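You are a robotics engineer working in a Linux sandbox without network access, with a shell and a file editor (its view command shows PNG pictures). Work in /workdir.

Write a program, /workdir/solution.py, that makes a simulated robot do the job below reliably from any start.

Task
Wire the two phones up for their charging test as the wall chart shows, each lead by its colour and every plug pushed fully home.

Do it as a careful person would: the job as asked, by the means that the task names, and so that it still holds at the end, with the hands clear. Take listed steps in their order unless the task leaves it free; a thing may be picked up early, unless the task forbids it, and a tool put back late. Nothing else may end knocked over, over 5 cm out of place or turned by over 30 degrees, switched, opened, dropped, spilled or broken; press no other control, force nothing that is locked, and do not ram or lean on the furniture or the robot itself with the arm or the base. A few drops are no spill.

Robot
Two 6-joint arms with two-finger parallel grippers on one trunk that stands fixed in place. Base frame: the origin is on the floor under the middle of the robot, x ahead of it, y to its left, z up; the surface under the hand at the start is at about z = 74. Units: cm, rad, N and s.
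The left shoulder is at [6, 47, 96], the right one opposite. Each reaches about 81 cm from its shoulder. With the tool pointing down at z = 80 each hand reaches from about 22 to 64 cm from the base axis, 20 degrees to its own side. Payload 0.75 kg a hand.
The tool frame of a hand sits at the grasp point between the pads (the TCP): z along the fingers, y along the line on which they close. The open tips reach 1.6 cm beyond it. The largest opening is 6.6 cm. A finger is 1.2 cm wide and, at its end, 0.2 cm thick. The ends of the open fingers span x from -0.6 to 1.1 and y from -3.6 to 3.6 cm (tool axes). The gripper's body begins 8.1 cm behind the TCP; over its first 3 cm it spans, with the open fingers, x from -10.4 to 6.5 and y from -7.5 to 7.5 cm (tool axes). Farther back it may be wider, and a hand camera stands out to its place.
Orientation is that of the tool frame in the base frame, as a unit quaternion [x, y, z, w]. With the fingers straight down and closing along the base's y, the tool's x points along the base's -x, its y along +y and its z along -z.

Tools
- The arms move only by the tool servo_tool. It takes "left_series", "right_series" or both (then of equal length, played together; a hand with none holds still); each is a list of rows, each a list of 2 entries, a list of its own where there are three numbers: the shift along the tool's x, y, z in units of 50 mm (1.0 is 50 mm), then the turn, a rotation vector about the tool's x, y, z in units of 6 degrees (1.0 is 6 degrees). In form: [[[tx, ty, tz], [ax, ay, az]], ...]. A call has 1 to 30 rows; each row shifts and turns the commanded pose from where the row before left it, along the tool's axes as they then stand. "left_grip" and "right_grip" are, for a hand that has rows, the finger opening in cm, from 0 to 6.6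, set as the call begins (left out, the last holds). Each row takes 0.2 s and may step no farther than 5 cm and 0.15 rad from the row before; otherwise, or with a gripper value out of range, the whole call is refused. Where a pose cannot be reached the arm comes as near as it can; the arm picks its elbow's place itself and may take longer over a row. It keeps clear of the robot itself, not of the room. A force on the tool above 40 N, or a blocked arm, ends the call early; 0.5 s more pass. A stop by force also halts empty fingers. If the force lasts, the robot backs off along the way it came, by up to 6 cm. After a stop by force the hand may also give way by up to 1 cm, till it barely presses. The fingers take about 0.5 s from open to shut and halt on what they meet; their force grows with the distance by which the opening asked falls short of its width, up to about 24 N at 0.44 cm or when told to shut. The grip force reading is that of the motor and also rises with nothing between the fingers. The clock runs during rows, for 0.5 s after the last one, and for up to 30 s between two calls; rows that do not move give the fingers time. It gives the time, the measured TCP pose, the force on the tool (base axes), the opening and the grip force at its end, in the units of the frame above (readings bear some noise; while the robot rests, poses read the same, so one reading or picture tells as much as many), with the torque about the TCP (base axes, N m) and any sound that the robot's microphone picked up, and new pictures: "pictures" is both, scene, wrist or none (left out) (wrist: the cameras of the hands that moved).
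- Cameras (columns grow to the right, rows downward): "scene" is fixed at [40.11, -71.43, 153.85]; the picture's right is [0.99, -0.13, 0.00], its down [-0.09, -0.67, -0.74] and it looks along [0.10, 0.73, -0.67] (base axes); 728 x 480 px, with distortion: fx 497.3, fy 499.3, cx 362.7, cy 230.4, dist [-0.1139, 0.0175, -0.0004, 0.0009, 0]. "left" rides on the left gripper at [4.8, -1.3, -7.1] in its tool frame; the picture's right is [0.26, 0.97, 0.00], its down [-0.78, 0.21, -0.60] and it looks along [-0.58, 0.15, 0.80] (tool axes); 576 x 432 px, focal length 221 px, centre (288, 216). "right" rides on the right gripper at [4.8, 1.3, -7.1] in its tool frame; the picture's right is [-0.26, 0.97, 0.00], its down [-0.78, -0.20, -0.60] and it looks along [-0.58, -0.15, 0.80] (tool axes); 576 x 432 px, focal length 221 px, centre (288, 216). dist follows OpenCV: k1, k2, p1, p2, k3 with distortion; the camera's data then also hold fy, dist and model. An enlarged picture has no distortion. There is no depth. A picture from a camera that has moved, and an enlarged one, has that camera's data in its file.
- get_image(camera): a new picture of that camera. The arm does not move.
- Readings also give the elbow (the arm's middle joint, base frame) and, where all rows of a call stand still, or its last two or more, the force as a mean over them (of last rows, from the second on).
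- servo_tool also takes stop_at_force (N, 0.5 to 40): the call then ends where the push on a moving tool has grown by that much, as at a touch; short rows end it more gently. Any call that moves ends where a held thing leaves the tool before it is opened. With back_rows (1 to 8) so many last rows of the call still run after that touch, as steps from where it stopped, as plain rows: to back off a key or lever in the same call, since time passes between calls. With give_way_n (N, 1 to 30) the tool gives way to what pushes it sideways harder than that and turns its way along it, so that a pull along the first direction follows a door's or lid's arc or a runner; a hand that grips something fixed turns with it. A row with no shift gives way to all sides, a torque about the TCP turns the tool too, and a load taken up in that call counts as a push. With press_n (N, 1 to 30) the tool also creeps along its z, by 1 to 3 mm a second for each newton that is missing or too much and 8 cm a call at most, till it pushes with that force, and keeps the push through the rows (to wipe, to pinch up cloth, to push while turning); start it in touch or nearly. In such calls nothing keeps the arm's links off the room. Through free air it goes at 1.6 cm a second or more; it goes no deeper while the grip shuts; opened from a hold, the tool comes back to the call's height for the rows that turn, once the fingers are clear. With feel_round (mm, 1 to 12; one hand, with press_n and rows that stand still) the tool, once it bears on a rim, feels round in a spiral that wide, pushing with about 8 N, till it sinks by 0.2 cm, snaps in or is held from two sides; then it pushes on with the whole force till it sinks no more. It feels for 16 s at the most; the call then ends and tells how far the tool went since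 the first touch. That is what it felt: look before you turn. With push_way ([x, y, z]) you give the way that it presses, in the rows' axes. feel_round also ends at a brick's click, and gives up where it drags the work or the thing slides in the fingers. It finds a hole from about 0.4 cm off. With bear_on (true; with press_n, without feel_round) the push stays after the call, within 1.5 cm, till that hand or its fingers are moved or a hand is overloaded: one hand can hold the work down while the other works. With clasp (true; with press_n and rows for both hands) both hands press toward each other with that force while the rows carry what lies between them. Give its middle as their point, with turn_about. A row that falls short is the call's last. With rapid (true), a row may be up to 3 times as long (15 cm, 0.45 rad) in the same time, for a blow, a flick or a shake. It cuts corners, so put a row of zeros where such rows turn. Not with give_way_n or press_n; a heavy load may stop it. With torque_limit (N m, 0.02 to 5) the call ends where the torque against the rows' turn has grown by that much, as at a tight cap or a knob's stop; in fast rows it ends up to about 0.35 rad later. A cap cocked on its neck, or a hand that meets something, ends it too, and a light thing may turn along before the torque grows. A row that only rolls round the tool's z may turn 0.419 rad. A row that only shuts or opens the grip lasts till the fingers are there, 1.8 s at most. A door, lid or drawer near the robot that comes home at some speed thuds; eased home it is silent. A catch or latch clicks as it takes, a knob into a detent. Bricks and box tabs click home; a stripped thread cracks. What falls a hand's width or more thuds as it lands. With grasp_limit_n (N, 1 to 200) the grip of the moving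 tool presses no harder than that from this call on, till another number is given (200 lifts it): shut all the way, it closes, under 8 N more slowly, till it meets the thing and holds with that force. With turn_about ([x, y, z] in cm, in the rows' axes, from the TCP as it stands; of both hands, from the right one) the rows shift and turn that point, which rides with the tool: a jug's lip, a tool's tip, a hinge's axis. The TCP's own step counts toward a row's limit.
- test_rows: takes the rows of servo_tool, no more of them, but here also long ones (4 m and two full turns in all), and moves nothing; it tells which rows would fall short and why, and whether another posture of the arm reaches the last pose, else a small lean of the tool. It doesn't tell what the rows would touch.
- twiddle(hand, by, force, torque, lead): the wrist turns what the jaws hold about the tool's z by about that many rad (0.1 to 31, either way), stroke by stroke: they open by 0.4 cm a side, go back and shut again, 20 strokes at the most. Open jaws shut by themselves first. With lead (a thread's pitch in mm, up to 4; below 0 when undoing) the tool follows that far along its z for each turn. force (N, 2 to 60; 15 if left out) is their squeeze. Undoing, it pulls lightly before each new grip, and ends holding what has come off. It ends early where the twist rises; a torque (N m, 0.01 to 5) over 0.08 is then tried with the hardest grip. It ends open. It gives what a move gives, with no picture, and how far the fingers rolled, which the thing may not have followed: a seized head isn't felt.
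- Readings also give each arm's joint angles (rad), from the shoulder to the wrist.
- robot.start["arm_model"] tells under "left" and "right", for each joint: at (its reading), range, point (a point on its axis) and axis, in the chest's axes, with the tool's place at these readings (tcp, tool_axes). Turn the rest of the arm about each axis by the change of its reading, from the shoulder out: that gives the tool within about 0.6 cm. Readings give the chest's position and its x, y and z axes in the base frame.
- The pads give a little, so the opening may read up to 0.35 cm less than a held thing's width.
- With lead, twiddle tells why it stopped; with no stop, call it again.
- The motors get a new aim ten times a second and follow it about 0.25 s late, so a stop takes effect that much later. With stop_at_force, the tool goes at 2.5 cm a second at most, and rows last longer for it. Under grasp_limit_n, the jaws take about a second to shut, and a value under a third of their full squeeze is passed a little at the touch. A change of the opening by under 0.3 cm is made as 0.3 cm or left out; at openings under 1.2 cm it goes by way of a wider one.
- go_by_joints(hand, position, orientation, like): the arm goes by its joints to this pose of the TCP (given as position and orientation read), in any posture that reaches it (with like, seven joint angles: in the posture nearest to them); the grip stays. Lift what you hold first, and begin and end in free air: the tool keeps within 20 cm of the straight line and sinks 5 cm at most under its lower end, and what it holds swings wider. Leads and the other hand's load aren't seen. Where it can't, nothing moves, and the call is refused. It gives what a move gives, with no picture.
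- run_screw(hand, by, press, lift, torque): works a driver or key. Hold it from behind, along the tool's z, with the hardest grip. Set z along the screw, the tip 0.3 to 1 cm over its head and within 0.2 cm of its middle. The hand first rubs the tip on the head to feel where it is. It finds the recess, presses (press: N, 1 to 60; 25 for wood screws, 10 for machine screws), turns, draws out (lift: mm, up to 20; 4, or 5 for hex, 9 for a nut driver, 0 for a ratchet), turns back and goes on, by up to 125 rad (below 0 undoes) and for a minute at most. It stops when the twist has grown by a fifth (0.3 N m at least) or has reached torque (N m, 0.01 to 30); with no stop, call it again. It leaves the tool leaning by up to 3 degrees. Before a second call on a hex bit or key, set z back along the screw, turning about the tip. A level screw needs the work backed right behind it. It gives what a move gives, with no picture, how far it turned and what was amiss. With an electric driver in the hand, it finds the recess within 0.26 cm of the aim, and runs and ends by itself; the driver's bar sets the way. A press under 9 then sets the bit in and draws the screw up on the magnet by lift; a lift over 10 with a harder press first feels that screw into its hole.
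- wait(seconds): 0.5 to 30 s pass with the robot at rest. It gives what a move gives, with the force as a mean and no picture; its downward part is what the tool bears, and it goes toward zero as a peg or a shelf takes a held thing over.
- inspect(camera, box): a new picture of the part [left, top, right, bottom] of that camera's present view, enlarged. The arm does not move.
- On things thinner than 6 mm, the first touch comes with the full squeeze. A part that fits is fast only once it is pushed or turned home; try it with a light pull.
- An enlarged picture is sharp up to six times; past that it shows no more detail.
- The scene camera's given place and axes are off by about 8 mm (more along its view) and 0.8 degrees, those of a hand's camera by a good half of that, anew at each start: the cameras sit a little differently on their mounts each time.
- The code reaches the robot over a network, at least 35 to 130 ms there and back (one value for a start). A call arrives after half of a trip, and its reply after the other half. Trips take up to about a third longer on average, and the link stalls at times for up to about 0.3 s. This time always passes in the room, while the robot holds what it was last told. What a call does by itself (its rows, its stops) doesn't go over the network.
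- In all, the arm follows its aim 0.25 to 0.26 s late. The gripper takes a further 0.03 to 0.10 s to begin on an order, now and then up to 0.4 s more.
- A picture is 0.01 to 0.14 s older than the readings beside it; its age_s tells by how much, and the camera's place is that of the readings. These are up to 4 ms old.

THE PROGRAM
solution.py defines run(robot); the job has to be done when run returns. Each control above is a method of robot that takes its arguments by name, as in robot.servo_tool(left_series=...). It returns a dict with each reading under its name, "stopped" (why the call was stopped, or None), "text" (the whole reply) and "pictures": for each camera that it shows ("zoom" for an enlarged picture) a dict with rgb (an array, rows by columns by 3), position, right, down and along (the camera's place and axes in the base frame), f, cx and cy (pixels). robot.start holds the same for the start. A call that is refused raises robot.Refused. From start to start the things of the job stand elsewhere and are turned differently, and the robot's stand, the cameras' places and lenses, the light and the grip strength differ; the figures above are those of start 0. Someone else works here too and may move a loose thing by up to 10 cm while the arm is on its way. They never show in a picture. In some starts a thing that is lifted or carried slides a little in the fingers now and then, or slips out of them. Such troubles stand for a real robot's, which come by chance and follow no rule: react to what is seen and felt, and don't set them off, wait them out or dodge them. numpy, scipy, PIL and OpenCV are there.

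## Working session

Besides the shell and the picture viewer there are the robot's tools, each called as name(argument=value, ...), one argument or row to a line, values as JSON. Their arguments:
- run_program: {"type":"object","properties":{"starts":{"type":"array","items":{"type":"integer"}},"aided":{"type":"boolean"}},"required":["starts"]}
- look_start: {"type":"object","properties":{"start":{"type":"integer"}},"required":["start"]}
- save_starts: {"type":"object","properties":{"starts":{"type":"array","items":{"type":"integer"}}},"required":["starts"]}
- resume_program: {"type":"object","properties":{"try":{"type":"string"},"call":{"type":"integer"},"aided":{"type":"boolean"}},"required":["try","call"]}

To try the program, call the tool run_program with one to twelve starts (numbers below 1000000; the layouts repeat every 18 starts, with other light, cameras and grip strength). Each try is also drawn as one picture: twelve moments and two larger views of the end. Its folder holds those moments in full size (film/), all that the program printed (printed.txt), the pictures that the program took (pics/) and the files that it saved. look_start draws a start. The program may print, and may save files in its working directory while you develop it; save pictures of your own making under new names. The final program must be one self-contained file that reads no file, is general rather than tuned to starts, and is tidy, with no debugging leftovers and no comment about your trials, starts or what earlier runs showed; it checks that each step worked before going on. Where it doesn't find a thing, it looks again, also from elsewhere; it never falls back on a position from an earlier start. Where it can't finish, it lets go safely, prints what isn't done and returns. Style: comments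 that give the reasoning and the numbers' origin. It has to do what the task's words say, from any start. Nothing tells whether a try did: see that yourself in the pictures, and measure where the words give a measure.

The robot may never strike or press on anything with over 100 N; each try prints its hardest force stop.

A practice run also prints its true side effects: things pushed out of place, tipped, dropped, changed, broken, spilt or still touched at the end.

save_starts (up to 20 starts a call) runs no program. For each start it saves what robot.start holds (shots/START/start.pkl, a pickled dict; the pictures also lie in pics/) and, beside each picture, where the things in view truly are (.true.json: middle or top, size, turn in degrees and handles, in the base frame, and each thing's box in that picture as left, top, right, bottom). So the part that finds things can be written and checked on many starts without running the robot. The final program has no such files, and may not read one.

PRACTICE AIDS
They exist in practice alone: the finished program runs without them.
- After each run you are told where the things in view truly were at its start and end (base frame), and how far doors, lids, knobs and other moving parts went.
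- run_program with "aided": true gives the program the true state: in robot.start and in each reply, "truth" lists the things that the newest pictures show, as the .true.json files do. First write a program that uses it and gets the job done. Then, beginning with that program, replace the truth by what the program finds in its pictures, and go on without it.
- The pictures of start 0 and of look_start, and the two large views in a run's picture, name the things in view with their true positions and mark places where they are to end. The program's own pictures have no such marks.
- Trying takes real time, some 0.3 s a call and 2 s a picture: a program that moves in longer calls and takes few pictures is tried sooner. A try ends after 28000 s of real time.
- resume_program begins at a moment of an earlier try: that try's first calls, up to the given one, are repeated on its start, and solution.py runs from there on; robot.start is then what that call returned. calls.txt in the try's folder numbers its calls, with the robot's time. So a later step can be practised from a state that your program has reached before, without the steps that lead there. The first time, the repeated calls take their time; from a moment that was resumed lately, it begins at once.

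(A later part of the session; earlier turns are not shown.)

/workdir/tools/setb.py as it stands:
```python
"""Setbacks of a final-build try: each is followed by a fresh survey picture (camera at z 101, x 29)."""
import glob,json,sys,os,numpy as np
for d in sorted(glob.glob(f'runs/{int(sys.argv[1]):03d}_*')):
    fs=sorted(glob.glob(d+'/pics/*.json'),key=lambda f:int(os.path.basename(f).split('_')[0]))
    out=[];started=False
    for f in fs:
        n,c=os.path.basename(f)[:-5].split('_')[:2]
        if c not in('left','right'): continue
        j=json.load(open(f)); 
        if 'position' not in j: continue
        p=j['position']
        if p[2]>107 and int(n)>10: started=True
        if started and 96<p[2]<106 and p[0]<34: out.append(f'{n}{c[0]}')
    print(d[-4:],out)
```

run_program(
  starts=[14400,14401,14402,14403,14404,14405,14406,14407,14408],
)

```text
start 14400: the program ran to its end; ended at 830 s after 534 calls; force stops 0; side effects: none; picture: runs/059_start14400/film.png
truly, at the start (base frame, cm): red lead middle [30.4, 6.1, 74.3]; red banana plug middle [41.2, 12.4, 74.5], turned -79.0 degrees; red banana plug middle [42.8, 4.6, 74.5], turned -79.0 degrees; black lead middle [30.4, 30.5, 74.3]; black banana plug middle [42.8, 31.3, 74.5], turned -105.0 degrees; black banana plug middle [40.7, 23.6, 74.5], turned -105.0 degrees; blue lead middle [27.3, -7.1, 74.2]; blue wide usb plug middle [38.7, -3.1, 74.5], turned -90.0 degrees; blue small usb plug middle [38.8, -11.1, 74.4], turned -90.0 degrees; white lead middle [34.9, -19.7, 74.2]; white wide usb plug middle [46.7, -22.2, 74.5], turned -121.0 degrees; white small usb plug middle [42.6, -29.0, 74.4], turned -121.0 degrees; charge meter middle [58.0, 5.5, 78.8], turned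 -90.0 degrees; bench supply middle [60.4, 25.4, 81.5], turned -92.0 degrees; phone holder middle [61.3, -17.6, 76.3], turned -89.0 degrees
truly, at the end (base frame, cm): red lead middle [38.4, 15.6, 76.1]; red banana plug middle [49.6, 22.8, 78.0], turned -92.0 degrees; red banana plug middle [50.0, 8.5, 78.0], turned -90.0 degrees; black lead middle [38.7, 21.2, 76.0]; black banana plug middle [49.9, 28.8, 78.0], turned -92.0 degrees; black banana plug middle [50.0, 13.0, 78.0], turned -90.0 degrees; blue lead middle [40.9, -13.2, 76.0]; blue wide usb plug middle [49.7, -2.0, 78.0], turned -90.0 degrees; blue small usb plug middle [52.5, -23.3, 78.0], turned -89.0 degrees; white lead middle [40.1, -5.1, 76.1]; white wide usb plug middle [49.7, 2.7, 78.0], turned -89.0 degrees; white small usb plug middle [52.3, -12.3, 78.0], turned -89.0 degrees; bench supply middle [60.4, 25.4, 81.5], turned -92.0 degrees

start 14401: the program ran to its end; ended at 942 s after 582 calls; force stops 0; side effects: none; picture: runs/059_start14401/film.png
truly, at the start (base frame, cm): red lead middle [31.0, 0.8, 74.3]; red banana plug middle [41.2, 8.0, 74.5], turned -73.0 degrees; red banana plug middle [43.5, 0.4, 74.5], turned -73.0 degrees; black lead middle [25.8, 20.2, 74.3]; black banana plug middle [35.0, 28.6, 74.5], turned -66.0 degrees; black banana plug middle [38.2, 21.2, 74.5], turned -66.0 degrees; blue lead middle [25.7, -2.7, 74.3]; blue wide usb plug middle [37.0, 1.7, 74.5], turned -88.0 degrees; blue small usb plug middle [37.2, -6.3, 74.4], turned -88.0 degrees; white lead middle [32.2, -18.4, 74.2]; white wide usb plug middle [42.9, -12.8, 74.5], turned -82.0 degrees; white small usb plug middle [44.1, -20.7, 74.4], turned -82.0 degrees; charge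 meter middle [59.7, 4.8, 78.8], turned -94.0 degrees; phone holder middle [62.2, -19.0, 76.3], turned -85.0 degrees
truly, at the end (base frame, cm): red lead middle [40.3, 14.4, 76.0]; red banana plug middle [51.9, 20.7, 78.0], turned -83.0 degrees; red banana plug middle [51.8, 8.3, 78.0], turned -94.0 degrees; black lead middle [40.2, 19.2, 76.2]; black banana plug middle [51.2, 26.6, 78.0], turned -84.0 degrees; black banana plug middle [52.1, 12.8, 78.0], turned -94.0 degrees; blue lead middle [42.6, -14.2, 75.9]; blue wide usb plug middle [50.9, -2.2, 78.0], turned -93.0 degrees; blue small usb plug middle [53.9, -25.2, 78.0], turned -87.0 degrees; white lead middle [41.6, -5.6, 76.0]; white wide usb plug middle [51.2, 2.5, 78.0], turned -93.0 degrees; white small usb plug middle [52.8, -14.4, 78.1], turned -83.0 degrees; bench supply middle [62.1, 24.9, 81.5], turned -83.0 degrees

start 14402: the program ran to its end; ended at 876 s after 557 calls; force stops 0; side effects: none; picture: runs/059_start14402/film.png
truly, at the start (base frame, cm): red lead middle [29.6, 0.0, 74.3]; red banana plug middle [41.8, -2.6, 74.5], turned -121.0 degrees; red banana plug middle [37.7, -9.5, 74.5], turned -121.0 degrees; black lead middle [34.0, 10.6, 74.3]; black banana plug middle [46.4, 11.9, 74.5], turned -103.0 degrees; black banana plug middle [44.7, 4.1, 74.5], turned -103.0 degrees; blue lead middle [27.1, -17.4, 74.2]; blue wide usb plug middle [39.0, -15.1, 74.5], turned -99.0 degrees; blue small usb plug middle [37.8, -23.0, 74.4], turned -99.0 degrees; white lead middle [30.0, -33.2, 74.2]; white wide usb plug middle [41.6, -29.6, 74.5], turned -92.0 degrees; white small usb plug middle [41.3, -37.6, 74.4], turned -92.0 degrees; charge meter middle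 [58.0, -9.5, 78.8], turned -90.0 degrees; bench supply middle [63.8, 11.0, 81.5], turned -77.0 degrees; phone holder middle [61.3, -33.0, 76.3], turned -98.0 degrees
truly, at the end (base frame, cm): red lead middle [40.7, 0.4, 76.3]; red banana plug middle [54.1, 5.7, 78.0], turned -77.0 degrees; red banana plug middle [50.0, -6.5, 78.0], turned -91.0 degrees; black lead middle [40.0, 4.9, 76.0]; black banana plug middle [52.8, 11.5, 78.0], turned -77.0 degrees; black banana plug middle [49.9, -2.0, 78.0], turned -91.0 degrees; blue lead middle [40.3, -27.0, 76.0]; blue wide usb plug middle [49.7, -17.0, 78.0], turned -90.0 degrees; blue small usb plug middle [51.6, -37.1, 78.0], turned -101.0 degrees; white lead middle [40.6, -19.8, 76.2]; white wide usb plug middle [49.7, -12.3, 78.0], turned -89.0 degrees; white small usb plug middle [53.2, -26.3, 78.1], turned -97.0 degrees; phone holder middle [61.3, -33.0, 76.3], turned -98.0 degrees

start 14403: the program ran to its end; ended at 823 s after 517 calls; force stops 0; side effects: none; picture: runs/059_start14403/film.png
truly, at the start (base frame, cm): red lead middle [32.9, 20.5, 74.3]; red banana plug middle [45.3, 21.3, 74.5], turned -105.0 degrees; red banana plug middle [43.2, 13.6, 74.5], turned -105.0 degrees; black lead middle [26.1, 30.7, 74.3]; black banana plug middle [38.0, 34.4, 74.5], turned -91.0 degrees; black banana plug middle [37.8, 26.4, 74.5], turned -91.0 degrees; blue lead middle [31.0, -5.9, 74.2]; blue wide usb plug middle [42.4, -1.9, 74.5], turned -90.0 degrees; blue small usb plug middle [42.4, -9.9, 74.4], turned -90.0 degrees; white lead middle [28.3, -17.2, 74.2]; white wide usb plug middle [40.1, -14.4, 74.5], turned -96.0 degrees; white small usb plug middle [39.2,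 -22.4, 74.4], turned -96.0 degrees; phone holder middle [58.5, -14.9, 76.3], turned -86.0 degrees; charge meter middle [60.5, 9.2, 78.8], turned -88.0 degrees; bench supply middle [61.7, 30.6, 81.5], turned -83.0 degrees
truly, at the end (base frame, cm): red lead middle [40.6, 18.3, 76.0]; red banana plug middle [51.6, 26.3, 78.0], turned -83.0 degrees; red banana plug middle [52.3, 11.9, 78.0], turned -88.0 degrees; black lead middle [40.3, 23.4, 76.2]; black banana plug middle [50.9, 32.3, 78.0], turned -83.0 degrees; black banana plug middle [52.2, 16.4, 78.0], turned -88.0 degrees; blue lead middle [41.2, -9.6, 76.0]; blue wide usb plug middle [52.4, 1.4, 78.0], turned -87.0 degrees; blue small usb plug middle [50.0, -21.0, 78.0], turned -87.0 degrees; white lead middle [40.3, -0.5, 75.9]; white wide usb plug middle [52.3, 6.1, 78.0], turned -88.0 degrees; white small usb plug middle [49.3, -10.0, 78.0], turned -86.0 degrees; bench supply middle [61.8, 30.6, 81.5], turned -83.0 degrees

start 14404: the program ran to its end; ended at 777 s after 515 calls; force stops 0; side effects: none; picture: runs/059_start14404/film.png
truly, at the start (base frame, cm): red lead middle [32.7, 2.5, 74.3]; red banana plug middle [44.2, 7.4, 74.5], turned -86.0 degrees; red banana plug middle [44.8, -0.6, 74.5], turned -86.0 degrees; black lead middle [27.1, 24.6, 74.3]; black banana plug middle [39.6, 24.0, 74.5], turned -112.0 degrees; black banana plug middle [36.6, 16.6, 74.5], turned -112.0 degrees; blue lead middle [30.3, -2.7, 74.3]; blue wide usb plug middle [40.9, 3.3, 74.5], turned -80.0 degrees; blue small usb plug middle [42.3, -4.6, 74.4], turned -80.0 degrees; white lead middle [28.9, -18.2, 74.2]; white wide usb plug middle [40.3, -14.3, 74.5], turned -91.0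 degrees; white small usb plug middle [40.3, -22.3, 74.4], turned -90.0 degrees; bench supply middle [60.8, 31.3, 81.5], turned -83.0 degrees; charge meter middle [59.8, 11.3, 78.8], turned -86.0 degrees
truly, at the end (base frame, cm): red lead middle [39.6, 19.7, 76.1]; red banana plug middle [50.6, 27.1, 78.0], turned -83.0 degrees; red banana plug middle [51.6, 13.8, 78.0], turned -86.0 degrees; black lead middle [39.3, 24.7, 76.0]; black banana plug middle [49.9, 33.1, 78.0], turned -83.0 degrees; black banana plug middle [51.3, 18.3, 78.0], turned -86.0 degrees; blue lead middle [44.2, -9.2, 76.0]; blue wide usb plug middle [52.0, 3.3, 78.0], turned -85.0 degrees; blue small usb plug middle [56.2, -19.3, 78.0], turned -87.0 degrees; white lead middle [42.8, -1.7, 76.1]; white wide usb plug middle [51.6, 8.0, 78.0], turned -85.0 degrees; white small usb plug middle [55.3, -8.4, 78.0], turned -85.0 degrees; bench supply middle [60.8, 31.3, 81.5], turned -83.0 degrees

start 14405: the program ran to its end; ended at 766 s after 503 calls; force stops 0; side effects: none; picture: runs/059_start14405/film.png
truly, at the start (base frame, cm): red lead middle [28.8, 14.1, 74.3]; red banana plug middle [39.1, 21.0, 74.5], turned -75.0 degrees; red banana plug middle [41.2, 13.3, 74.5], turned -75.0 degrees; black lead middle [33.6, 30.5, 74.3]; black banana plug middle [44.6, 36.5, 74.5], turned -80.0 degrees; black banana plug middle [45.9, 28.6, 74.5], turned -80.0 degrees; blue lead middle [32.0, -8.5, 74.2]; blue wide usb plug middle [41.5, -0.9, 74.5], turned -71.0 degrees; blue small usb plug middle [44.1, -8.4, 74.4], turned -73.0 degrees; white lead middle [30.0, -14.2, 74.4]; white wide usb plug middle [41.9, -13.2, 74.5], turned -102.0 degrees; white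 small usb plug middle [40.4, -20.3, 74.4], turned -102.0 degrees; phone holder middle [58.1, -13.2, 76.3], turned -91.0 degrees; charge meter middle [58.0, 10.5, 78.8], turned -90.0 degrees; bench supply middle [66.0, 31.9, 81.5], turned -72.0 degrees
truly, at the end (base frame, cm): red lead middle [42.5, 20.6, 76.0]; red banana plug middle [56.9, 25.7, 78.0], turned -72.0 degrees; red banana plug middle [50.0, 13.5, 78.0], turned -90.0 degrees; black lead middle [41.3, 25.1, 76.1]; black banana plug middle [55.0, 31.4, 78.0], turned -72.0 degrees; black banana plug middle [50.0, 18.0, 78.0], turned -90.0 degrees; blue lead middle [39.3, -7.7, 76.0]; blue wide usb plug middle [49.7, 3.0, 78.0], turned -89.0 degrees; blue small usb plug middle [49.2, -18.7, 78.0], turned -91.0 degrees; white lead middle [38.7, 0.7, 76.0]; white wide usb plug middle [49.7, 7.7, 78.0], turned -89.0 degrees; white small usb plug middle [49.3, -7.7, 78.0], turned -90.0 degrees; bench supply middle [66.0, 31.9, 81.5], turned -72.0 degrees

start 14406: the program ran to its end; ended at 887 s after 544 calls; force stops 0; side effects: none; picture: runs/059_start14406/film.png
truly, at the start (base frame, cm): red lead middle [31.5, -3.6, 74.3]; red banana plug middle [41.5, 5.6, 74.5], turned -62.0 degrees; red banana plug middle [42.5, -2.0, 74.6], turned -56.0 degrees; black lead middle [36.0, 22.8, 74.3]; black banana plug middle [46.5, 29.5, 74.5], turned -76.0 degrees; black banana plug middle [48.4, 21.7, 74.5], turned -76.0 degrees; blue lead middle [31.6, -8.0, 74.3]; blue wide usb plug middle [44.6, -8.5, 74.5], turned -105.0 degrees; blue small usb plug middle [40.2, -14.7, 74.4], turned -105.0 degrees; white lead middle [28.6, -32.8, 74.2]; white wide usb plug middle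 [37.7, -24.8, 74.5], turned -68.0 degrees; white small usb plug middle [40.7, -32.3, 74.4], turned -68.0 degrees; charge meter middle [58.0, 0.5, 78.8], turned -90.0 degrees; phone holder middle [57.7, -25.0, 76.3], turned -90.0 degrees; bench supply middle [67.1, 19.1, 81.5], turned -93.0 degrees
truly, at the end (base frame, cm): red lead middle [42.2, 12.2, 76.0]; red banana plug middle [56.4, 16.7, 78.0], turned -93.0 degrees; red banana plug middle [50.0, 3.5, 78.0], turned -90.0 degrees; black lead middle [42.5, 17.4, 76.0]; black banana plug middle [56.7, 22.7, 78.0], turned -94.0 degrees; black banana plug middle [50.0, 8.0, 78.0], turned -90.0 degrees; blue lead middle [39.3, -18.5, 76.0]; blue wide usb plug middle [49.7, -7.0, 78.0], turned -90.0 degrees; blue small usb plug middle [48.7, -30.5, 78.0], turned -91.0 degrees; white lead middle [38.6, -10.1, 76.0]; white wide usb plug middle [49.7, -2.3, 78.0], turned -90.0 degrees; white small usb plug middle [48.8, -19.5, 78.0], turned -90.0 degrees; phone holder middle [57.7, -25.0, 76.3], turned -90.0 degrees

start 14407: the program ran to its end; ended at 822 s after 533 calls; force stops 0; side effects: none; picture: runs/059_start14407/film.png
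truly, at the start (base frame, cm): red lead middle [32.0, -6.8, 74.3]; red banana plug middle [43.3, -1.9, 74.5], turned -90.0 degrees; red banana plug middle [44.3, -9.8, 74.5], turned -85.0 degrees; black lead middle [30.2, 11.9, 74.3]; black banana plug middle [42.4, 14.3, 74.5], turned -98.0 degrees; black banana plug middle [41.4, 6.4, 74.5], turned -98.0 degrees; blue lead middle [25.8, -8.0, 74.3]; blue wide usb plug middle [38.1, -7.2, 74.5], turned -106.0 degrees; blue small usb plug middle [35.6, -14.7, 74.4], turned -102.0 degrees; white lead middle [30.9, -25.2, 74.2]; white wide usb plug middle [42.9, -23.6, 74.5], turned -102.0 degrees; white small usb plug middle [41.2, -31.5, 74.4], turned -102.0 degrees; bench supply middle [60.5, 14.4, 81.5], turned -92.0 degrees; charge meter middle [58.1, -4.5, 78.8], turned -87.0 degrees; phone holder middle [57.5, -29.4, 76.3], turned -92.0 degrees
truly, at the end (base frame, cm): red lead middle [38.4, 4.7, 76.2]; red banana plug middle [49.8, 11.9, 78.0], turned -92.0 degrees; red banana plug middle [49.9, -1.9, 78.0], turned -87.0 degrees; black lead middle [38.6, 10.6, 76.0]; black banana plug middle [50.0, 17.9, 78.0], turned -92.0 degrees; black banana plug middle [49.6, 2.6, 78.0], turned -87.0 degrees; blue lead middle [39.2, -23.1, 75.9]; blue wide usb plug middle [50.1, -12.5, 78.0], turned -85.0 degrees; blue small usb plug middle [48.4, -34.6, 78.0], turned -94.0 degrees; white lead middle [38.6, -15.0, 75.7]; white wide usb plug middle [49.9, -7.8, 78.0], turned -86.0 degrees; white small usb plug middle [48.7, -23.5, 78.2], turned -89.0 degrees; phone holder middle [57.5, -29.4, 76.3], turned -92.0 degrees

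start 14408: the program ran to its end; ended at 732 s after 479 calls; force stops 0; side effects: none; picture: runs/059_start14408/film.png
truly, at the start (base frame, cm): red lead middle [36.1, 14.1, 74.3]; red banana plug middle [48.4, 16.0, 74.5], turned -100.0 degrees; red banana plug middle [47.0, 8.1, 74.5], turned -100.0 degrees; black lead middle [34.7, 27.6, 74.3]; black banana plug middle [45.8, 33.4, 74.5], turned -81.0 degrees; black banana plug middle [47.0, 25.5, 74.5], turned -81.0 degrees; blue lead middle [33.9, -2.8, 74.2]; blue wide usb plug middle [46.0, -3.7, 74.5], turned -114.0 degrees; blue small usb plug middle [42.7, -11.0, 74.4], turned -114.0 degrees; white lead middle [34.5, -16.9, 74.2]; white wide usb plug middle [46.3, -19.3, 74.5], turned -121.0 degrees; white small usb plug middle [42.2, -26.2, 74.4], turned -121.0 degrees; phone holder middle [61.8, -19.3, 76.3], turned -95.0 degrees; charge meter middle [62.0, 5.0, 78.8], turned -85.0 degrees; bench supply middle [66.7, 25.0, 81.5], turned -82.0 degrees
truly, at the end (base frame, cm): red lead middle [43.8, 13.8, 76.0]; red banana plug middle [56.7, 20.5, 78.0], turned -82.0 degrees; red banana plug middle [53.7, 7.3, 78.0], turned -85.0 degrees; black lead middle [43.3, 19.0, 76.1]; black banana plug middle [55.8, 26.5, 78.0], turned -82.0 degrees; black banana plug middle [53.3, 11.8, 78.0], turned -85.0 degrees; blue lead middle [43.1, -13.2, 76.0]; blue wide usb plug middle [54.4, -3.2, 78.0], turned -84.0 degrees; blue small usb plug middle [52.5, -24.0, 78.0], turned -95.0 degrees; white lead middle [42.8, -5.0, 76.0]; white wide usb plug middle [53.9, 1.4, 78.0], turned -84.0 degrees; white small usb plug middle [53.3, -13.1, 78.0], turned -95.0 degrees
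```

```bash
cd /workdir && for s in 14400 14401 14402 14403 14404 14405 14406 14407 14408; do cat runs/059_start$s/printed.txt; done; python3 tools/setb.py 59; ls runs/059_start14407/pics | tail -30; cat tools/around.py; sed -n 1,80p src/30_shapes.py
```

```text
4400 []
4401 ['404r', '407l']
4402 []
4403 []
4404 []
4405 []
4406 []
4407 []
4408 []
552_zoom.json
552_zoom.png
555_zoom.json
555_zoom.png
556_zoom.json
556_zoom.png
559_zoom.json
559_zoom.png
560_zoom.json
560_zoom.png
563_zoom.json
563_zoom.png
564_zoom.json
564_zoom.png
568_zoom.json
568_zoom.png
569_zoom.json
569_zoom.png
572_zoom.json
572_zoom.png
573_zoom.json
573_zoom.png
576_zoom.json
576_zoom.png
577_zoom.json
577_zoom.png
581_zoom.json
581_zoom.png
582_zoom.json
582_zoom.png
import cv2,glob,os,sys,numpy as np
rows=[]
for a in sys.argv[1:]:
    run,s,n=a.split('.')
    fs=sorted(glob.glob(f'runs/{int(run):03d}_start{s}/pics/*.png'),key=lambda f:int(os.path.basename(f).split('_')[0]))
    fs=[f for f in fs if int(os.path.basename(f).split('_')[0])<=int(n)][-5:]
    ims=[cv2.resize(cv2.imread(f),(320,240)) for f in fs]
    for im,f in zip(ims,fs): cv2.putText(im,s+' '+os.path.basename(f)[:-4],(5,20),0,0.6,(0,255,255),2)
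    rows.append(np.hstack(ims))
cv2.imwrite('view/a.png',np.vstack(rows))
# ---------------------------------------------------------------------------
# The shapes of the fingers, plugs and devices. The sizes were measured by
# fitting these same shapes to enlarged pictures from several sides.
# ---------------------------------------------------------------------------

TABLE = 74.0
CORD_WIDTH = 0.4
CORD_GAUGE = (0.2, 0.62)  # how wide a single cord reads in the fingers, which it may cross aslant
CORD_LENGTH = 37.0  # between the plugs' sleeves

# A finger in tool axes, y counted outward from the pad. Its end is an edge
# along x; from there it widens and leans outward up to a round knuckle.
FINGER_NEAR, FINGER_FAR = (0.78, 0.0, 1.6), (-0.19, -0.01, 1.59)
FINGER_OUTER, FINGER_BACK, FINGER_SIDE = (0.78, 0.23, 1.6), (-2.66, 0.69, -5.21), (1.82, 2.43, -3.51)
FINGER_BLADE = [FINGER_NEAR, FINGER_FAR, FINGER_OUTER, (-0.19, 0.23, 1.59), FINGER_BACK, FINGER_SIDE,
                (2.12, 0.65, -3.41), (-2.66, 2.6, -5.21)]
FINGER_KNUCKLE = [(x, y, z) for y in (0.78, 2.55) for x, z in
                  [(-2.7, -8.0), (-2.7, -5.3), *((1.6 + 1.23 * np.sin(angle), 1.23 * np.cos(angle) - 5.17)
                                                 for angle in np.linspace(0, np.pi, 9))]]


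def hull(corners):
    """The face planes of a convex solid."""
    return np.unique(ConvexHull(corners).equations.round(6), axis=0)


def box_solid(low, high):
    return np.c_[np.vstack([np.eye(3), -np.eye(3)]), np.r_[np.negative(high), low]]


FINGER_SOLIDS = {side: [hull(np.multiply(corners, (1, side, 1))) for corners in (FINGER_BLADE, FINGER_KNUCKLE)]
                 for side in (-1, 1)}


def finger_outline(opening):
    """The straight edges of both fingers near their ends, in tool axes."""
    pieces = []
    for side in (-1, 1):
        for start, end, count, span in ((FINGER_OUTER, FINGER_SIDE, 14, (0.04, 0.6)),
                                        (FINGER_FAR, FINGER_NEAR, 6, (0.2, 0.8)),
                                        (FINGER_BACK, FINGER_FAR, 18, (0.35, 0.96))):
            start, end = (np.multiply(np.add(p, (0, opening / 2, 0)), (1, side, 1)) for p in (start, end))
            piece = line(start, end, count, DARKER, "finger", span)
            piece.tangents = piece.tangents * -side
            pieces.append(piece)
    return sum(pieces[1:], pieces[0])


def rounded_section(x, width, height, radius):
    angles = (np.repeat(np.arange(4), 4) + np.tile(np.linspace(0, 1, 4), 4)) * np.pi / 2
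    corners = np.repeat([(1, 1), (-1, 1), (-1, -1), (1, -1)], 4, axis=0)
    middle = corners * (width / 2 - radius, height / 2 - radius)
    return np.c_[np.full(16, x), middle + radius * np.c_[np.cos(angles), np.sin(angles)]]


class PlugShape:
    """A plug: a rounded body, a metal tip before it and a sleeve on the cord behind.

    Its frame lies in the middle of the shoulder, which meets the device when
    the plug is home; x points to the tip and y along the body's width.
    """

    SLEEVE = 0.9
    BEVEL = 0.04

    def __init__(self, name, length, width, height, radius, tip, tip_width, tip_height):
        self.name, self.length, self.width, self.height, self.tip = name, length, width, height, tip
        self.round = tip_width == tip_height
        # How wide it reads in the fingers. A cord that is caught as well, if only in a rounded corner, adds 0.05 cm.
        self.gauge = (width - 0.2, width + 0.045)
        edge = self.BEVEL
        body = [rounded_section(x, width - 2 * less, height - 2 * less, radius - less)
                for x, less in ((0, edge), (-edge, 0), (edge - length, 0), (-length, edge))]
        metal = [rounded_section(x, tip_width - less, tip_height - less,
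                                 0.499 * (tip_width - less) if self.round else 0.01)
                 for x, less in ((0, 0), (tip - 0.2, 0), (tip, 0.45 * tip_height))]
        sleeve = [rounded_section(x, size, size, 0.499 * size)
                  for x, size in ((-length, 0.73), (-length - self.SLEEVE, 0.53))]
        self.corners = {"body": np.vstack(body), "tip": np.vstack(metal), "sleeve": np.vstack(sleeve)}
        self.solids = {part: hull(corners) for part, corners in self.corners.items()}
```

run_program(
  starts=[14409,14410,14411,14412,14413,14414,14415,14416,14417],
)

```text
start 14409: the program ran to its end; ended at 935 s after 566 calls; force stops 0; side effects: none; picture: runs/060_start14409/film.png
truly, at the start (base frame, cm): red lead middle [34.3, 10.0, 74.3]; red banana plug middle [46.5, 12.7, 74.5], turned -96.0 degrees; red banana plug middle [45.7, 4.7, 74.5], turned -96.0 degrees; black lead middle [25.3, 27.8, 74.3]; black banana plug middle [36.1, 34.1, 74.5], turned -78.0 degrees; black banana plug middle [37.7, 26.3, 74.5], turned -78.0 degrees; blue lead middle [27.2, -0.2, 74.2]; blue wide usb plug middle [39.1, 2.3, 74.5], turned -98.0 degrees; blue small usb plug middle [38.0, -5.6, 74.4], turned -98.0 degrees; white lead middle [28.0, -18.9, 74.2]; white wide usb plug middle [38.7, -13.4, 74.5], turned -82.0 degrees; white small usb plug middle [39.9, -21.4, 74.4], turned -82.0 degrees; charge meter middle [59.3, 11.1, 78.8], turned -89.0 degrees
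truly, at the end (base frame, cm): red lead middle [44.5, 19.5, 79.2]; red banana plug middle [56.9, 26.6, 78.0], turned -79.0 degrees; red banana plug middle [51.2, 13.9, 78.0], turned -89.0 degrees; black lead middle [42.2, 26.3, 76.0]; black banana plug middle [55.7, 32.5, 78.0], turned -79.0 degrees; black banana plug middle [51.1, 18.4, 78.0], turned -89.0 degrees; blue lead middle [43.7, -8.8, 76.0]; blue wide usb plug middle [51.1, 3.4, 78.0], turned -88.0 degrees; blue small usb plug middle [56.1, -19.2, 78.0], turned -94.0 degrees; white lead middle [43.5, -0.9, 76.1]; white wide usb plug middle [51.0, 8.1, 78.0], turned -89.0 degrees; white small usb plug middle [56.9, -8.2, 78.0], turned -94.0 degrees

start 14410: the program ran to its end; ended at 933 s after 574 calls; force stops 0; side effects: none; picture: runs/060_start14410/film.png
truly, at the start (base frame, cm): red lead middle [33.1, -4.9, 74.4]; red banana plug middle [45.0, -1.0, 74.5], turned -88.0 degrees; red banana plug middle [44.9, -9.0, 74.5], turned -91.0 degrees; black lead middle [31.9, 3.2, 74.4]; black banana plug middle [39.6, 13.0, 74.5], turned -55.0 degrees; black banana plug middle [43.9, 6.2, 74.5], turned -59.0 degrees; blue lead middle [39.6, -24.8, 74.2]; blue wide usb plug middle [49.7, -18.1, 74.5], turned -76.0 degrees; blue small usb plug middle [51.6, -25.8, 74.4], turned -76.0 degrees; white lead middle [37.2, -40.3, 74.2]; white wide usb plug middle [46.1, -32.2, 74.5], turned -67.0 degrees; white small usb plug middle [49.2, -39.6, 74.4], turned -67.0 degrees; phone holder middle [65.0, -34.0, 76.3], turned -99.0 degrees; charge meter middle [60.6, -10.0, 78.8], turned -90.0 degrees; bench supply middle [65.6, 9.9, 81.5], turned -81.0 degrees
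truly, at the end (base frame, cm): red lead middle [42.7, -0.1, 76.2]; red banana plug middle [55.6, 5.4, 78.0], turned -81.0 degrees; red banana plug middle [52.6, -7.0, 78.0], turned -90.0 degrees; black lead middle [42.4, 3.4, 76.0]; black banana plug middle [54.7, 11.3, 78.0], turned -81.0 degrees; black banana plug middle [52.6, -2.5, 78.0], turned -90.0 degrees; blue lead middle [43.5, -28.0, 76.0]; blue small usb plug middle [55.3, -38.1, 78.0], turned -100.0 degrees; white lead middle [43.9, -20.9, 76.2]; white wide usb plug middle [52.3, -12.8, 78.0], turned -89.0 degrees; white small usb plug middle [57.0, -27.3, 78.0], turned -98.0 degrees

start 14411: the program ran to its end; ended at 724 s after 475 calls; force stops 0; side effects: none; picture: runs/060_start14411/film.png
truly, at the start (base frame, cm): red lead middle [32.4, 0.4, 74.3]; red banana plug middle [43.8, 5.5, 74.5], turned -85.0 degrees; red banana plug middle [44.5, -2.5, 74.5], turned -85.0 degrees; black lead middle [31.1, 18.5, 74.3]; black banana plug middle [42.4, 23.7, 74.5], turned -84.0 degrees; black banana plug middle [43.2, 15.7, 74.5], turned -84.0 degrees; blue lead middle [30.5, -18.1, 74.2]; blue wide usb plug middle [37.2, -8.1, 74.5], turned -53.0 degrees; blue small usb plug middle [42.0, -14.5, 74.4], turned -53.0 degrees; white lead middle [31.0, -29.6, 74.2]; white wide usb plug middle [42.4, -25.6, 74.5], turned -90.0 degrees; white small usb plug middle [42.4, -33.6, 74.4], turned -90.0 degrees; phone holder middle [61.4, -24.5, 76.3], turned -89.0 degrees; bench supply middle [60.6, 22.0, 81.5], turned -70.0 degrees; charge meter middle [57.5, -0.8, 78.8], turned -87.0 degrees
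truly, at the end (base frame, cm): red lead middle [39.2, 7.9, 76.1]; red banana plug middle [51.7, 15.5, 78.0], turned -70.0 degrees; red banana plug middle [49.3, 1.7, 78.0], turned -87.0 degrees; black lead middle [38.1, 12.2, 76.1]; black banana plug middle [49.6, 21.1, 78.0], turned -69.0 degrees; black banana plug middle [49.1, 6.2, 78.0], turned -87.0 degrees; blue lead middle [40.9, -20.3, 76.0]; blue wide usb plug middle [49.7, -8.8, 78.0], turned -86.0 degrees; blue small usb plug middle [52.6, -30.0, 78.0], turned -90.0 degrees; white lead middle [40.1, -12.3, 76.1]; white wide usb plug middle [49.4, -4.2, 78.0], turned -86.0 degrees; white small usb plug middle [52.4, -19.1, 78.0], turned -89.0 degrees; bench supply middle [60.6, 22.0, 81.5], turned -70.0 degrees

start 14412: the program ran to its end; ended at 881 s after 573 calls; force stops 0; side effects: none; picture: runs/060_start14412/film.png
truly, at the start (base frame, cm): red lead middle [33.3, 0.8, 74.3]; red banana plug middle [45.8, 1.4, 74.5], turned -106.0 degrees; red banana plug middle [43.6, -6.3, 74.5], turned -106.0 degrees; black lead middle [30.2, 15.2, 74.3]; black banana plug middle [42.6, 13.4, 74.5], turned -117.0 degrees; black banana plug middle [38.9, 6.3, 74.5], turned -117.0 degrees; blue lead middle [34.3, -22.0, 74.2]; blue wide usb plug middle [43.5, -14.2, 74.5], turned -69.0 degrees; blue small usb plug middle [46.4, -21.6, 74.4], turned -69.0 degrees; white lead middle [32.0, -38.4, 74.2]; white wide usb plug middle [42.7, -32.9, 74.5], turned -82.0 degrees; white small usb plug middle [43.9, -40.8, 74.4], turned -82.0 degrees; charge meter middle [57.7, -8.6, 78.8], turned -88.0 degrees; bench supply middle [61.3, 13.0, 81.5], turned -79.0 degrees; phone holder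 middle [63.2, -33.1, 76.3], turned -85.0 degrees
truly, at the end (base frame, cm): red lead middle [39.1, 0.8, 76.2]; red banana plug middle [51.5, 8.0, 78.0], turned -78.0 degrees; red banana plug middle [49.6, -5.9, 78.0], turned -88.0 degrees; black lead middle [38.6, 5.8, 76.0]; black banana plug middle [50.3, 13.9, 78.0], turned -79.0 degrees; black banana plug middle [49.4, -1.4, 78.0], turned -88.0 degrees; blue lead middle [42.5, -29.1, 76.0]; blue wide usb plug middle [49.6, -16.4, 78.0], turned -88.0 degrees; blue small usb plug middle [54.8, -39.3, 78.0], turned -87.0 degrees; white lead middle [41.1, -21.0, 76.1]; white wide usb plug middle [49.5, -11.7, 78.0], turned -87.0 degrees; white small usb plug middle [53.8, -28.4, 78.1], turned -84.0 degrees

start 14413: the program ran to its end; ended at 832 s after 525 calls; force stops 0; side effects: none; picture: runs/060_start14413/film.png
truly, at the start (base frame, cm): red lead middle [31.0, -2.3, 74.3]; red banana plug middle [42.2, 3.4, 74.5], turned -82.0 degrees; red banana plug middle [43.2, -4.4, 74.5], turned -80.0 degrees; black lead middle [31.0, 24.7, 74.3]; black banana plug middle [42.8, 28.7, 74.5], turned -90.0 degrees; black banana plug middle [42.8, 20.7, 74.5], turned -90.0 degrees; blue lead middle [27.5, -11.9, 74.3]; blue wide usb plug middle [38.3, -3.9, 74.5], turned -62.0 degrees; blue small usb plug middle [38.0, -12.1, 74.4], turned -68.0 degrees; white lead middle [30.3, -25.1, 74.2]; white wide usb plug middle [42.4, -25.8, 74.5], turned -113.0 degrees; white small usb plug middle [39.3, -33.2, 74.4], turned -113.0 degrees; charge meter middle [58.0, 0.5, 78.8], turned -90.0 degrees; bench supply middle [65.9, 19.6, 81.5], turned -86.0 degrees
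truly, at the end (base frame, cm): red lead middle [41.6, 11.4, 76.3]; red banana plug middle [55.6, 15.8, 78.0], turned -86.0 degrees; red banana plug middle [50.0, 3.5, 78.0], turned -90.0 degrees; black lead middle [41.4, 16.1, 76.0]; black banana plug middle [55.1, 21.8, 78.0], turned -86.0 degrees; black banana plug middle [50.0, 8.0, 78.0], turned -90.0 degrees; blue lead middle [38.5, -17.3, 76.0]; blue wide usb plug middle [49.7, -7.0, 78.0], turned -90.0 degrees; blue small usb plug middle [47.6, -28.6, 78.0], turned -93.0 degrees; white lead middle [38.0, -8.7, 76.1]; white wide usb plug middle [49.7, -2.3, 78.0], turned -90.0 degrees; white small usb plug middle [47.8, -17.6, 78.1], turned -91.0 degrees; phone holder middle [56.7, -23.3, 76.3], turned -91.0 degrees

start 14414: the program ran to its end; ended at 876 s after 555 calls; force stops 0; side effects: none; picture: runs/060_start14414/film.png
truly, at the start (base frame, cm): red lead middle [37.8, 15.5, 74.3]; red banana plug middle [49.5, 19.8, 74.5], turned -88.0 degrees; red banana plug middle [49.7, 11.8, 74.5], turned -88.0 degrees; black lead middle [28.7, 23.4, 74.2]; black banana plug middle [41.2, 24.3, 74.5], turned -104.0 degrees; black banana plug middle [39.0, 16.7, 74.6], turned -103.0 degrees; blue lead middle [32.1, 2.6, 74.2]; blue wide usb plug middle [43.5, 6.5, 74.5], turned -90.0 degrees; blue small usb plug middle [43.5, -1.5, 74.4], turned -90.0 degrees; white lead middle [34.5, -13.7, 74.2]; white wide usb plug middle [46.2, -10.8, 74.5], turned -95.0 degrees; white small usb plug middle [45.5, -18.8, 74.4], turned -95.0 degrees; phone holder middle [61.2, -13.9, 76.3], turned -91.0 degrees; charge meter middle [62.7, 11.8, 78.8], turned -86.0 degrees
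truly, at the end (base frame, cm): red lead middle [44.3, 21.9, 76.0]; red banana plug middle [56.9, 27.5, 78.0], turned -91.0 degrees; red banana plug middle [54.4, 14.2, 78.0], turned -86.0 degrees; black lead middle [44.3, 26.7, 76.1]; black banana plug middle [57.0, 33.5, 78.0], turned -91.0 degrees; black banana plug middle [54.1, 18.6, 78.0], turned -86.0 degrees; blue lead middle [43.6, -7.3, 76.0]; blue wide usb plug middle [54.9, 3.7, 78.0], turned -85.0 degrees; blue small usb plug middle [52.2, -19.3, 78.0], turned -92.0 degrees; white lead middle [42.8, 1.1, 76.0]; white wide usb plug middle [54.5, 8.3, 78.0], turned -85.0 degrees; white small usb plug middle [52.3, -8.3, 78.0], turned -90.0 degrees

start 14415: the program ran to its end; ended at 995 s after 650 calls; force stops 0; side effects: none; picture: runs/060_start14415/film.png
truly, at the start (base frame, cm): red lead middle [33.8, -12.0, 74.3]; red banana plug middle [42.3, -2.9, 74.5], turned -62.0 degrees; red banana plug middle [46.1, -9.9, 74.5], turned -62.0 degrees; black lead middle [33.0, 3.5, 74.3]; black banana plug middle [41.7, 12.4, 74.5], turned -63.0 degrees; black banana plug middle [45.4, 5.3, 74.5], turned -63.0 degrees; blue lead middle [28.7, -24.7, 74.2]; blue wide usb plug middle [38.7, -18.0, 74.5], turned -76.0 degrees; blue small usb plug middle [40.7, -25.8, 74.4], turned -76.0 degrees; white lead middle [26.2, -43.9, 74.2]; white wide usb plug middle [33.4, -34.2, 74.5], turned -56.0 degrees; white small usb plug middle [37.9, -40.8, 74.4], turned -56.0 degrees; charge meter middle [58.0, -9.5, 78.8], turned -90.0 degrees; phone holder middle [57.4, -32.8, 76.3], turned -92.0 degrees; bench supply middle [68.0, 9.1, 81.5], turned -92.0 degrees
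truly, at the end (base frame, cm): red lead middle [42.7, 1.9, 76.0]; red banana plug middle [57.3, 6.5, 78.0], turned -92.0 degrees; red banana plug middle [50.0, -6.5, 78.0], turned -90.0 degrees; black lead middle [43.0, 7.5, 75.9]; black banana plug middle [57.5, 12.5, 78.0], turned -92.0 degrees; black banana plug middle [50.0, -2.0, 78.0], turned -90.0 degrees; blue lead middle [38.7, -27.0, 76.0]; blue wide usb plug middle [49.7, -17.0, 78.0], turned -89.0 degrees; blue small usb plug middle [48.2, -37.9, 78.0], turned -94.0 degrees; white lead middle [38.3, -18.6, 76.1]; white wide usb plug middle [49.7, -12.3, 78.0], turned -90.0 degrees; white small usb plug middle [48.6, -27.0, 78.0], turned -92.0 degrees; phone holder middle [57.4, -32.8, 76.3], turned -92.0 degrees

start 14416: the program ran to its end; ended at 848 s after 548 calls; force stops 0; side effects: none; picture: runs/060_start14416/film.png
truly, at the start (base frame, cm): red lead middle [29.9, 0.9, 74.4]; red banana plug middle [36.8, 10.1, 74.5], turned -63.0 degrees; red banana plug middle [43.3, 3.5, 74.5], turned -63.0 degrees; black lead middle [30.2, 22.8, 74.3]; black banana plug middle [41.4, 28.3, 74.5], turned -82.0 degrees; black banana plug middle [42.5, 20.4, 74.5], turned -82.0 degrees; blue lead middle [26.6, -3.0, 74.3]; blue wide usb plug middle [38.7, -4.1, 74.6], turned -112.0 degrees; blue small usb plug middle [35.3, -11.2, 74.4], turned -114.0 degrees; white lead middle [34.5, -20.6, 74.2]; white wide usb plug middle [46.6, -20.7, 74.5], turned -110.0 degrees; white small usb plug middle [43.9, -28.2, 74.4], turned -110.0 degrees; charge meter middle [58.0, 0.7, 78.8], turned -100.0 degrees; phone holder middle [61.8, -24.1, 76.3], turned -97.0 degrees; bench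 supply middle [60.9, 20.6, 81.5], turned -89.0 degrees
truly, at the end (base frame, cm): red lead middle [39.0, 11.8, 76.1]; red banana plug middle [50.4, 17.4, 78.0], turned -89.0 degrees; red banana plug middle [50.7, 5.0, 78.0], turned -100.0 degrees; black lead middle [39.4, 16.7, 76.2]; black banana plug middle [50.3, 23.4, 78.0], turned -89.0 degrees; black banana plug middle [51.5, 9.5, 78.0], turned -100.0 degrees; blue lead middle [40.6, -16.8, 75.9]; blue wide usb plug middle [48.4, -5.3, 78.0], turned -98.0 degrees; blue small usb plug middle [52.3, -28.4, 78.0], turned -98.0 degrees; white lead middle [41.0, -9.1, 76.1]; white wide usb plug middle [49.3, -0.6, 78.0], turned -100.0 degrees; white small usb plug middle [53.7, -17.5, 78.0], turned -96.0 degrees; bench supply middle [60.9, 20.6, 81.5], turned -89.0 degrees

start 14417: the program ran to its end; ended at 822 s after 521 calls; force stops 0; side effects: none; picture: runs/060_start14417/film.png
truly, at the start (base frame, cm): red lead middle [34.5, 1.5, 74.3]; red banana plug middle [46.4, 5.3, 74.5], turned -91.0 degrees; red banana plug middle [46.3, -2.7, 74.5], turned -91.0 degrees; black lead middle [34.2, 27.6, 74.3]; black banana plug middle [46.7, 26.7, 74.5], turned -113.0 degrees; black banana plug middle [43.6, 19.3, 74.5], turned -113.0 degrees; blue lead middle [34.1, -8.3, 74.4]; blue wide usb plug middle [46.0, -6.1, 74.5], turned -101.0 degrees; blue small usb plug middle [44.4, -13.9, 74.4], turned -101.0 degrees; white lead middle [25.6, -13.5, 74.2]; white wide usb plug middle [37.6, -12.0, 74.5], turned -102.0 degrees; white small usb plug middle [36.0, -19.8, 74.4], turned -102.0 degrees; phone holder middle [56.0, -22.9, 76.3], turned -89.0 degrees; charge meter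 middle [58.0, 0.5, 78.8], turned -90.0 degrees
truly, at the end (base frame, cm): red lead middle [39.1, 10.0, 76.0]; red banana plug middle [51.2, 15.5, 78.0], turned -89.0 degrees; red banana plug middle [50.0, 3.5, 78.0], turned -90.0 degrees; black lead middle [39.1, 14.9, 76.1]; black banana plug middle [51.1, 21.4, 78.0], turned -88.0 degrees; black banana plug middle [50.0, 8.0, 78.0], turned -90.0 degrees; blue lead middle [39.1, -15.4, 75.8]; blue wide usb plug middle [49.7, -7.0, 78.0], turned -90.0 degrees; blue small usb plug middle [47.1, -28.5, 78.0], turned -91.0 degrees; white lead middle [38.0, -10.2, 75.8]; white wide usb plug middle [49.7, -2.3, 78.0], turned -90.0 degrees; white small usb plug middle [47.0, -17.5, 78.0], turned -89.0 degrees; phone holder middle [56.0, -22.9, 76.3], turned -89.0 degrees
```

```bash
cd /workdir
for s in 14409 14410 14411 14412 14413 14414 14415 14416 14417; do cat runs/060_start$s/printed.txt; done; python3 tools/setb.py 60; cat tools/setb.py; python3 - <<'EOF'
import cv2, numpy as np, glob, os
fs=sorted(glob.glob('runs/059_start14407/pics/*.png'),key=lambda f:int(os.path.basename(f).split('_')[0]))[-16:]
ims=[cv2.resize(cv2.imread(f),(400,300)) for f in fs]
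for im,f in zip(ims,fs): cv2.putText(im,os.path.basename(f)[:-4],(5,20),0,0.6,(0,255,255),2)
cv2.imwrite('view/a.png',np.vstack([np.hstack(ims[i:i+4]) for i in range(0,16,4)]))
EOF
```

```text
4409 ['528l', '531r']
4410 ['181r', '184l']
4411 []
4412 []
4413 []
4414 []
4415 []
4416 []
4417 []
"""Setbacks of a final-build try: each is followed by a fresh survey picture (camera at z 101, x 29)."""
import glob,json,sys,os,numpy as np
for d in sorted(glob.glob(f'runs/{int(sys.argv[1]):03d}_*')):
    fs=sorted(glob.glob(d+'/pics/*.json'),key=lambda f:int(os.path.basename(f).split('_')[0]))
    out=[];started=False
    for f in fs:
        n,c=os.path.basename(f)[:-5].split('_')[:2]
        if c not in('left','right'): continue
        j=json.load(open(f)); 
        if 'position' not in j: continue
        p=j['position']
        if p[2]>107 and int(n)>10: started=True
        if started and 96<p[2]<106 and p[0]<34: out.append(f'{n}{c[0]}')
    print(d[-4:],out)
```

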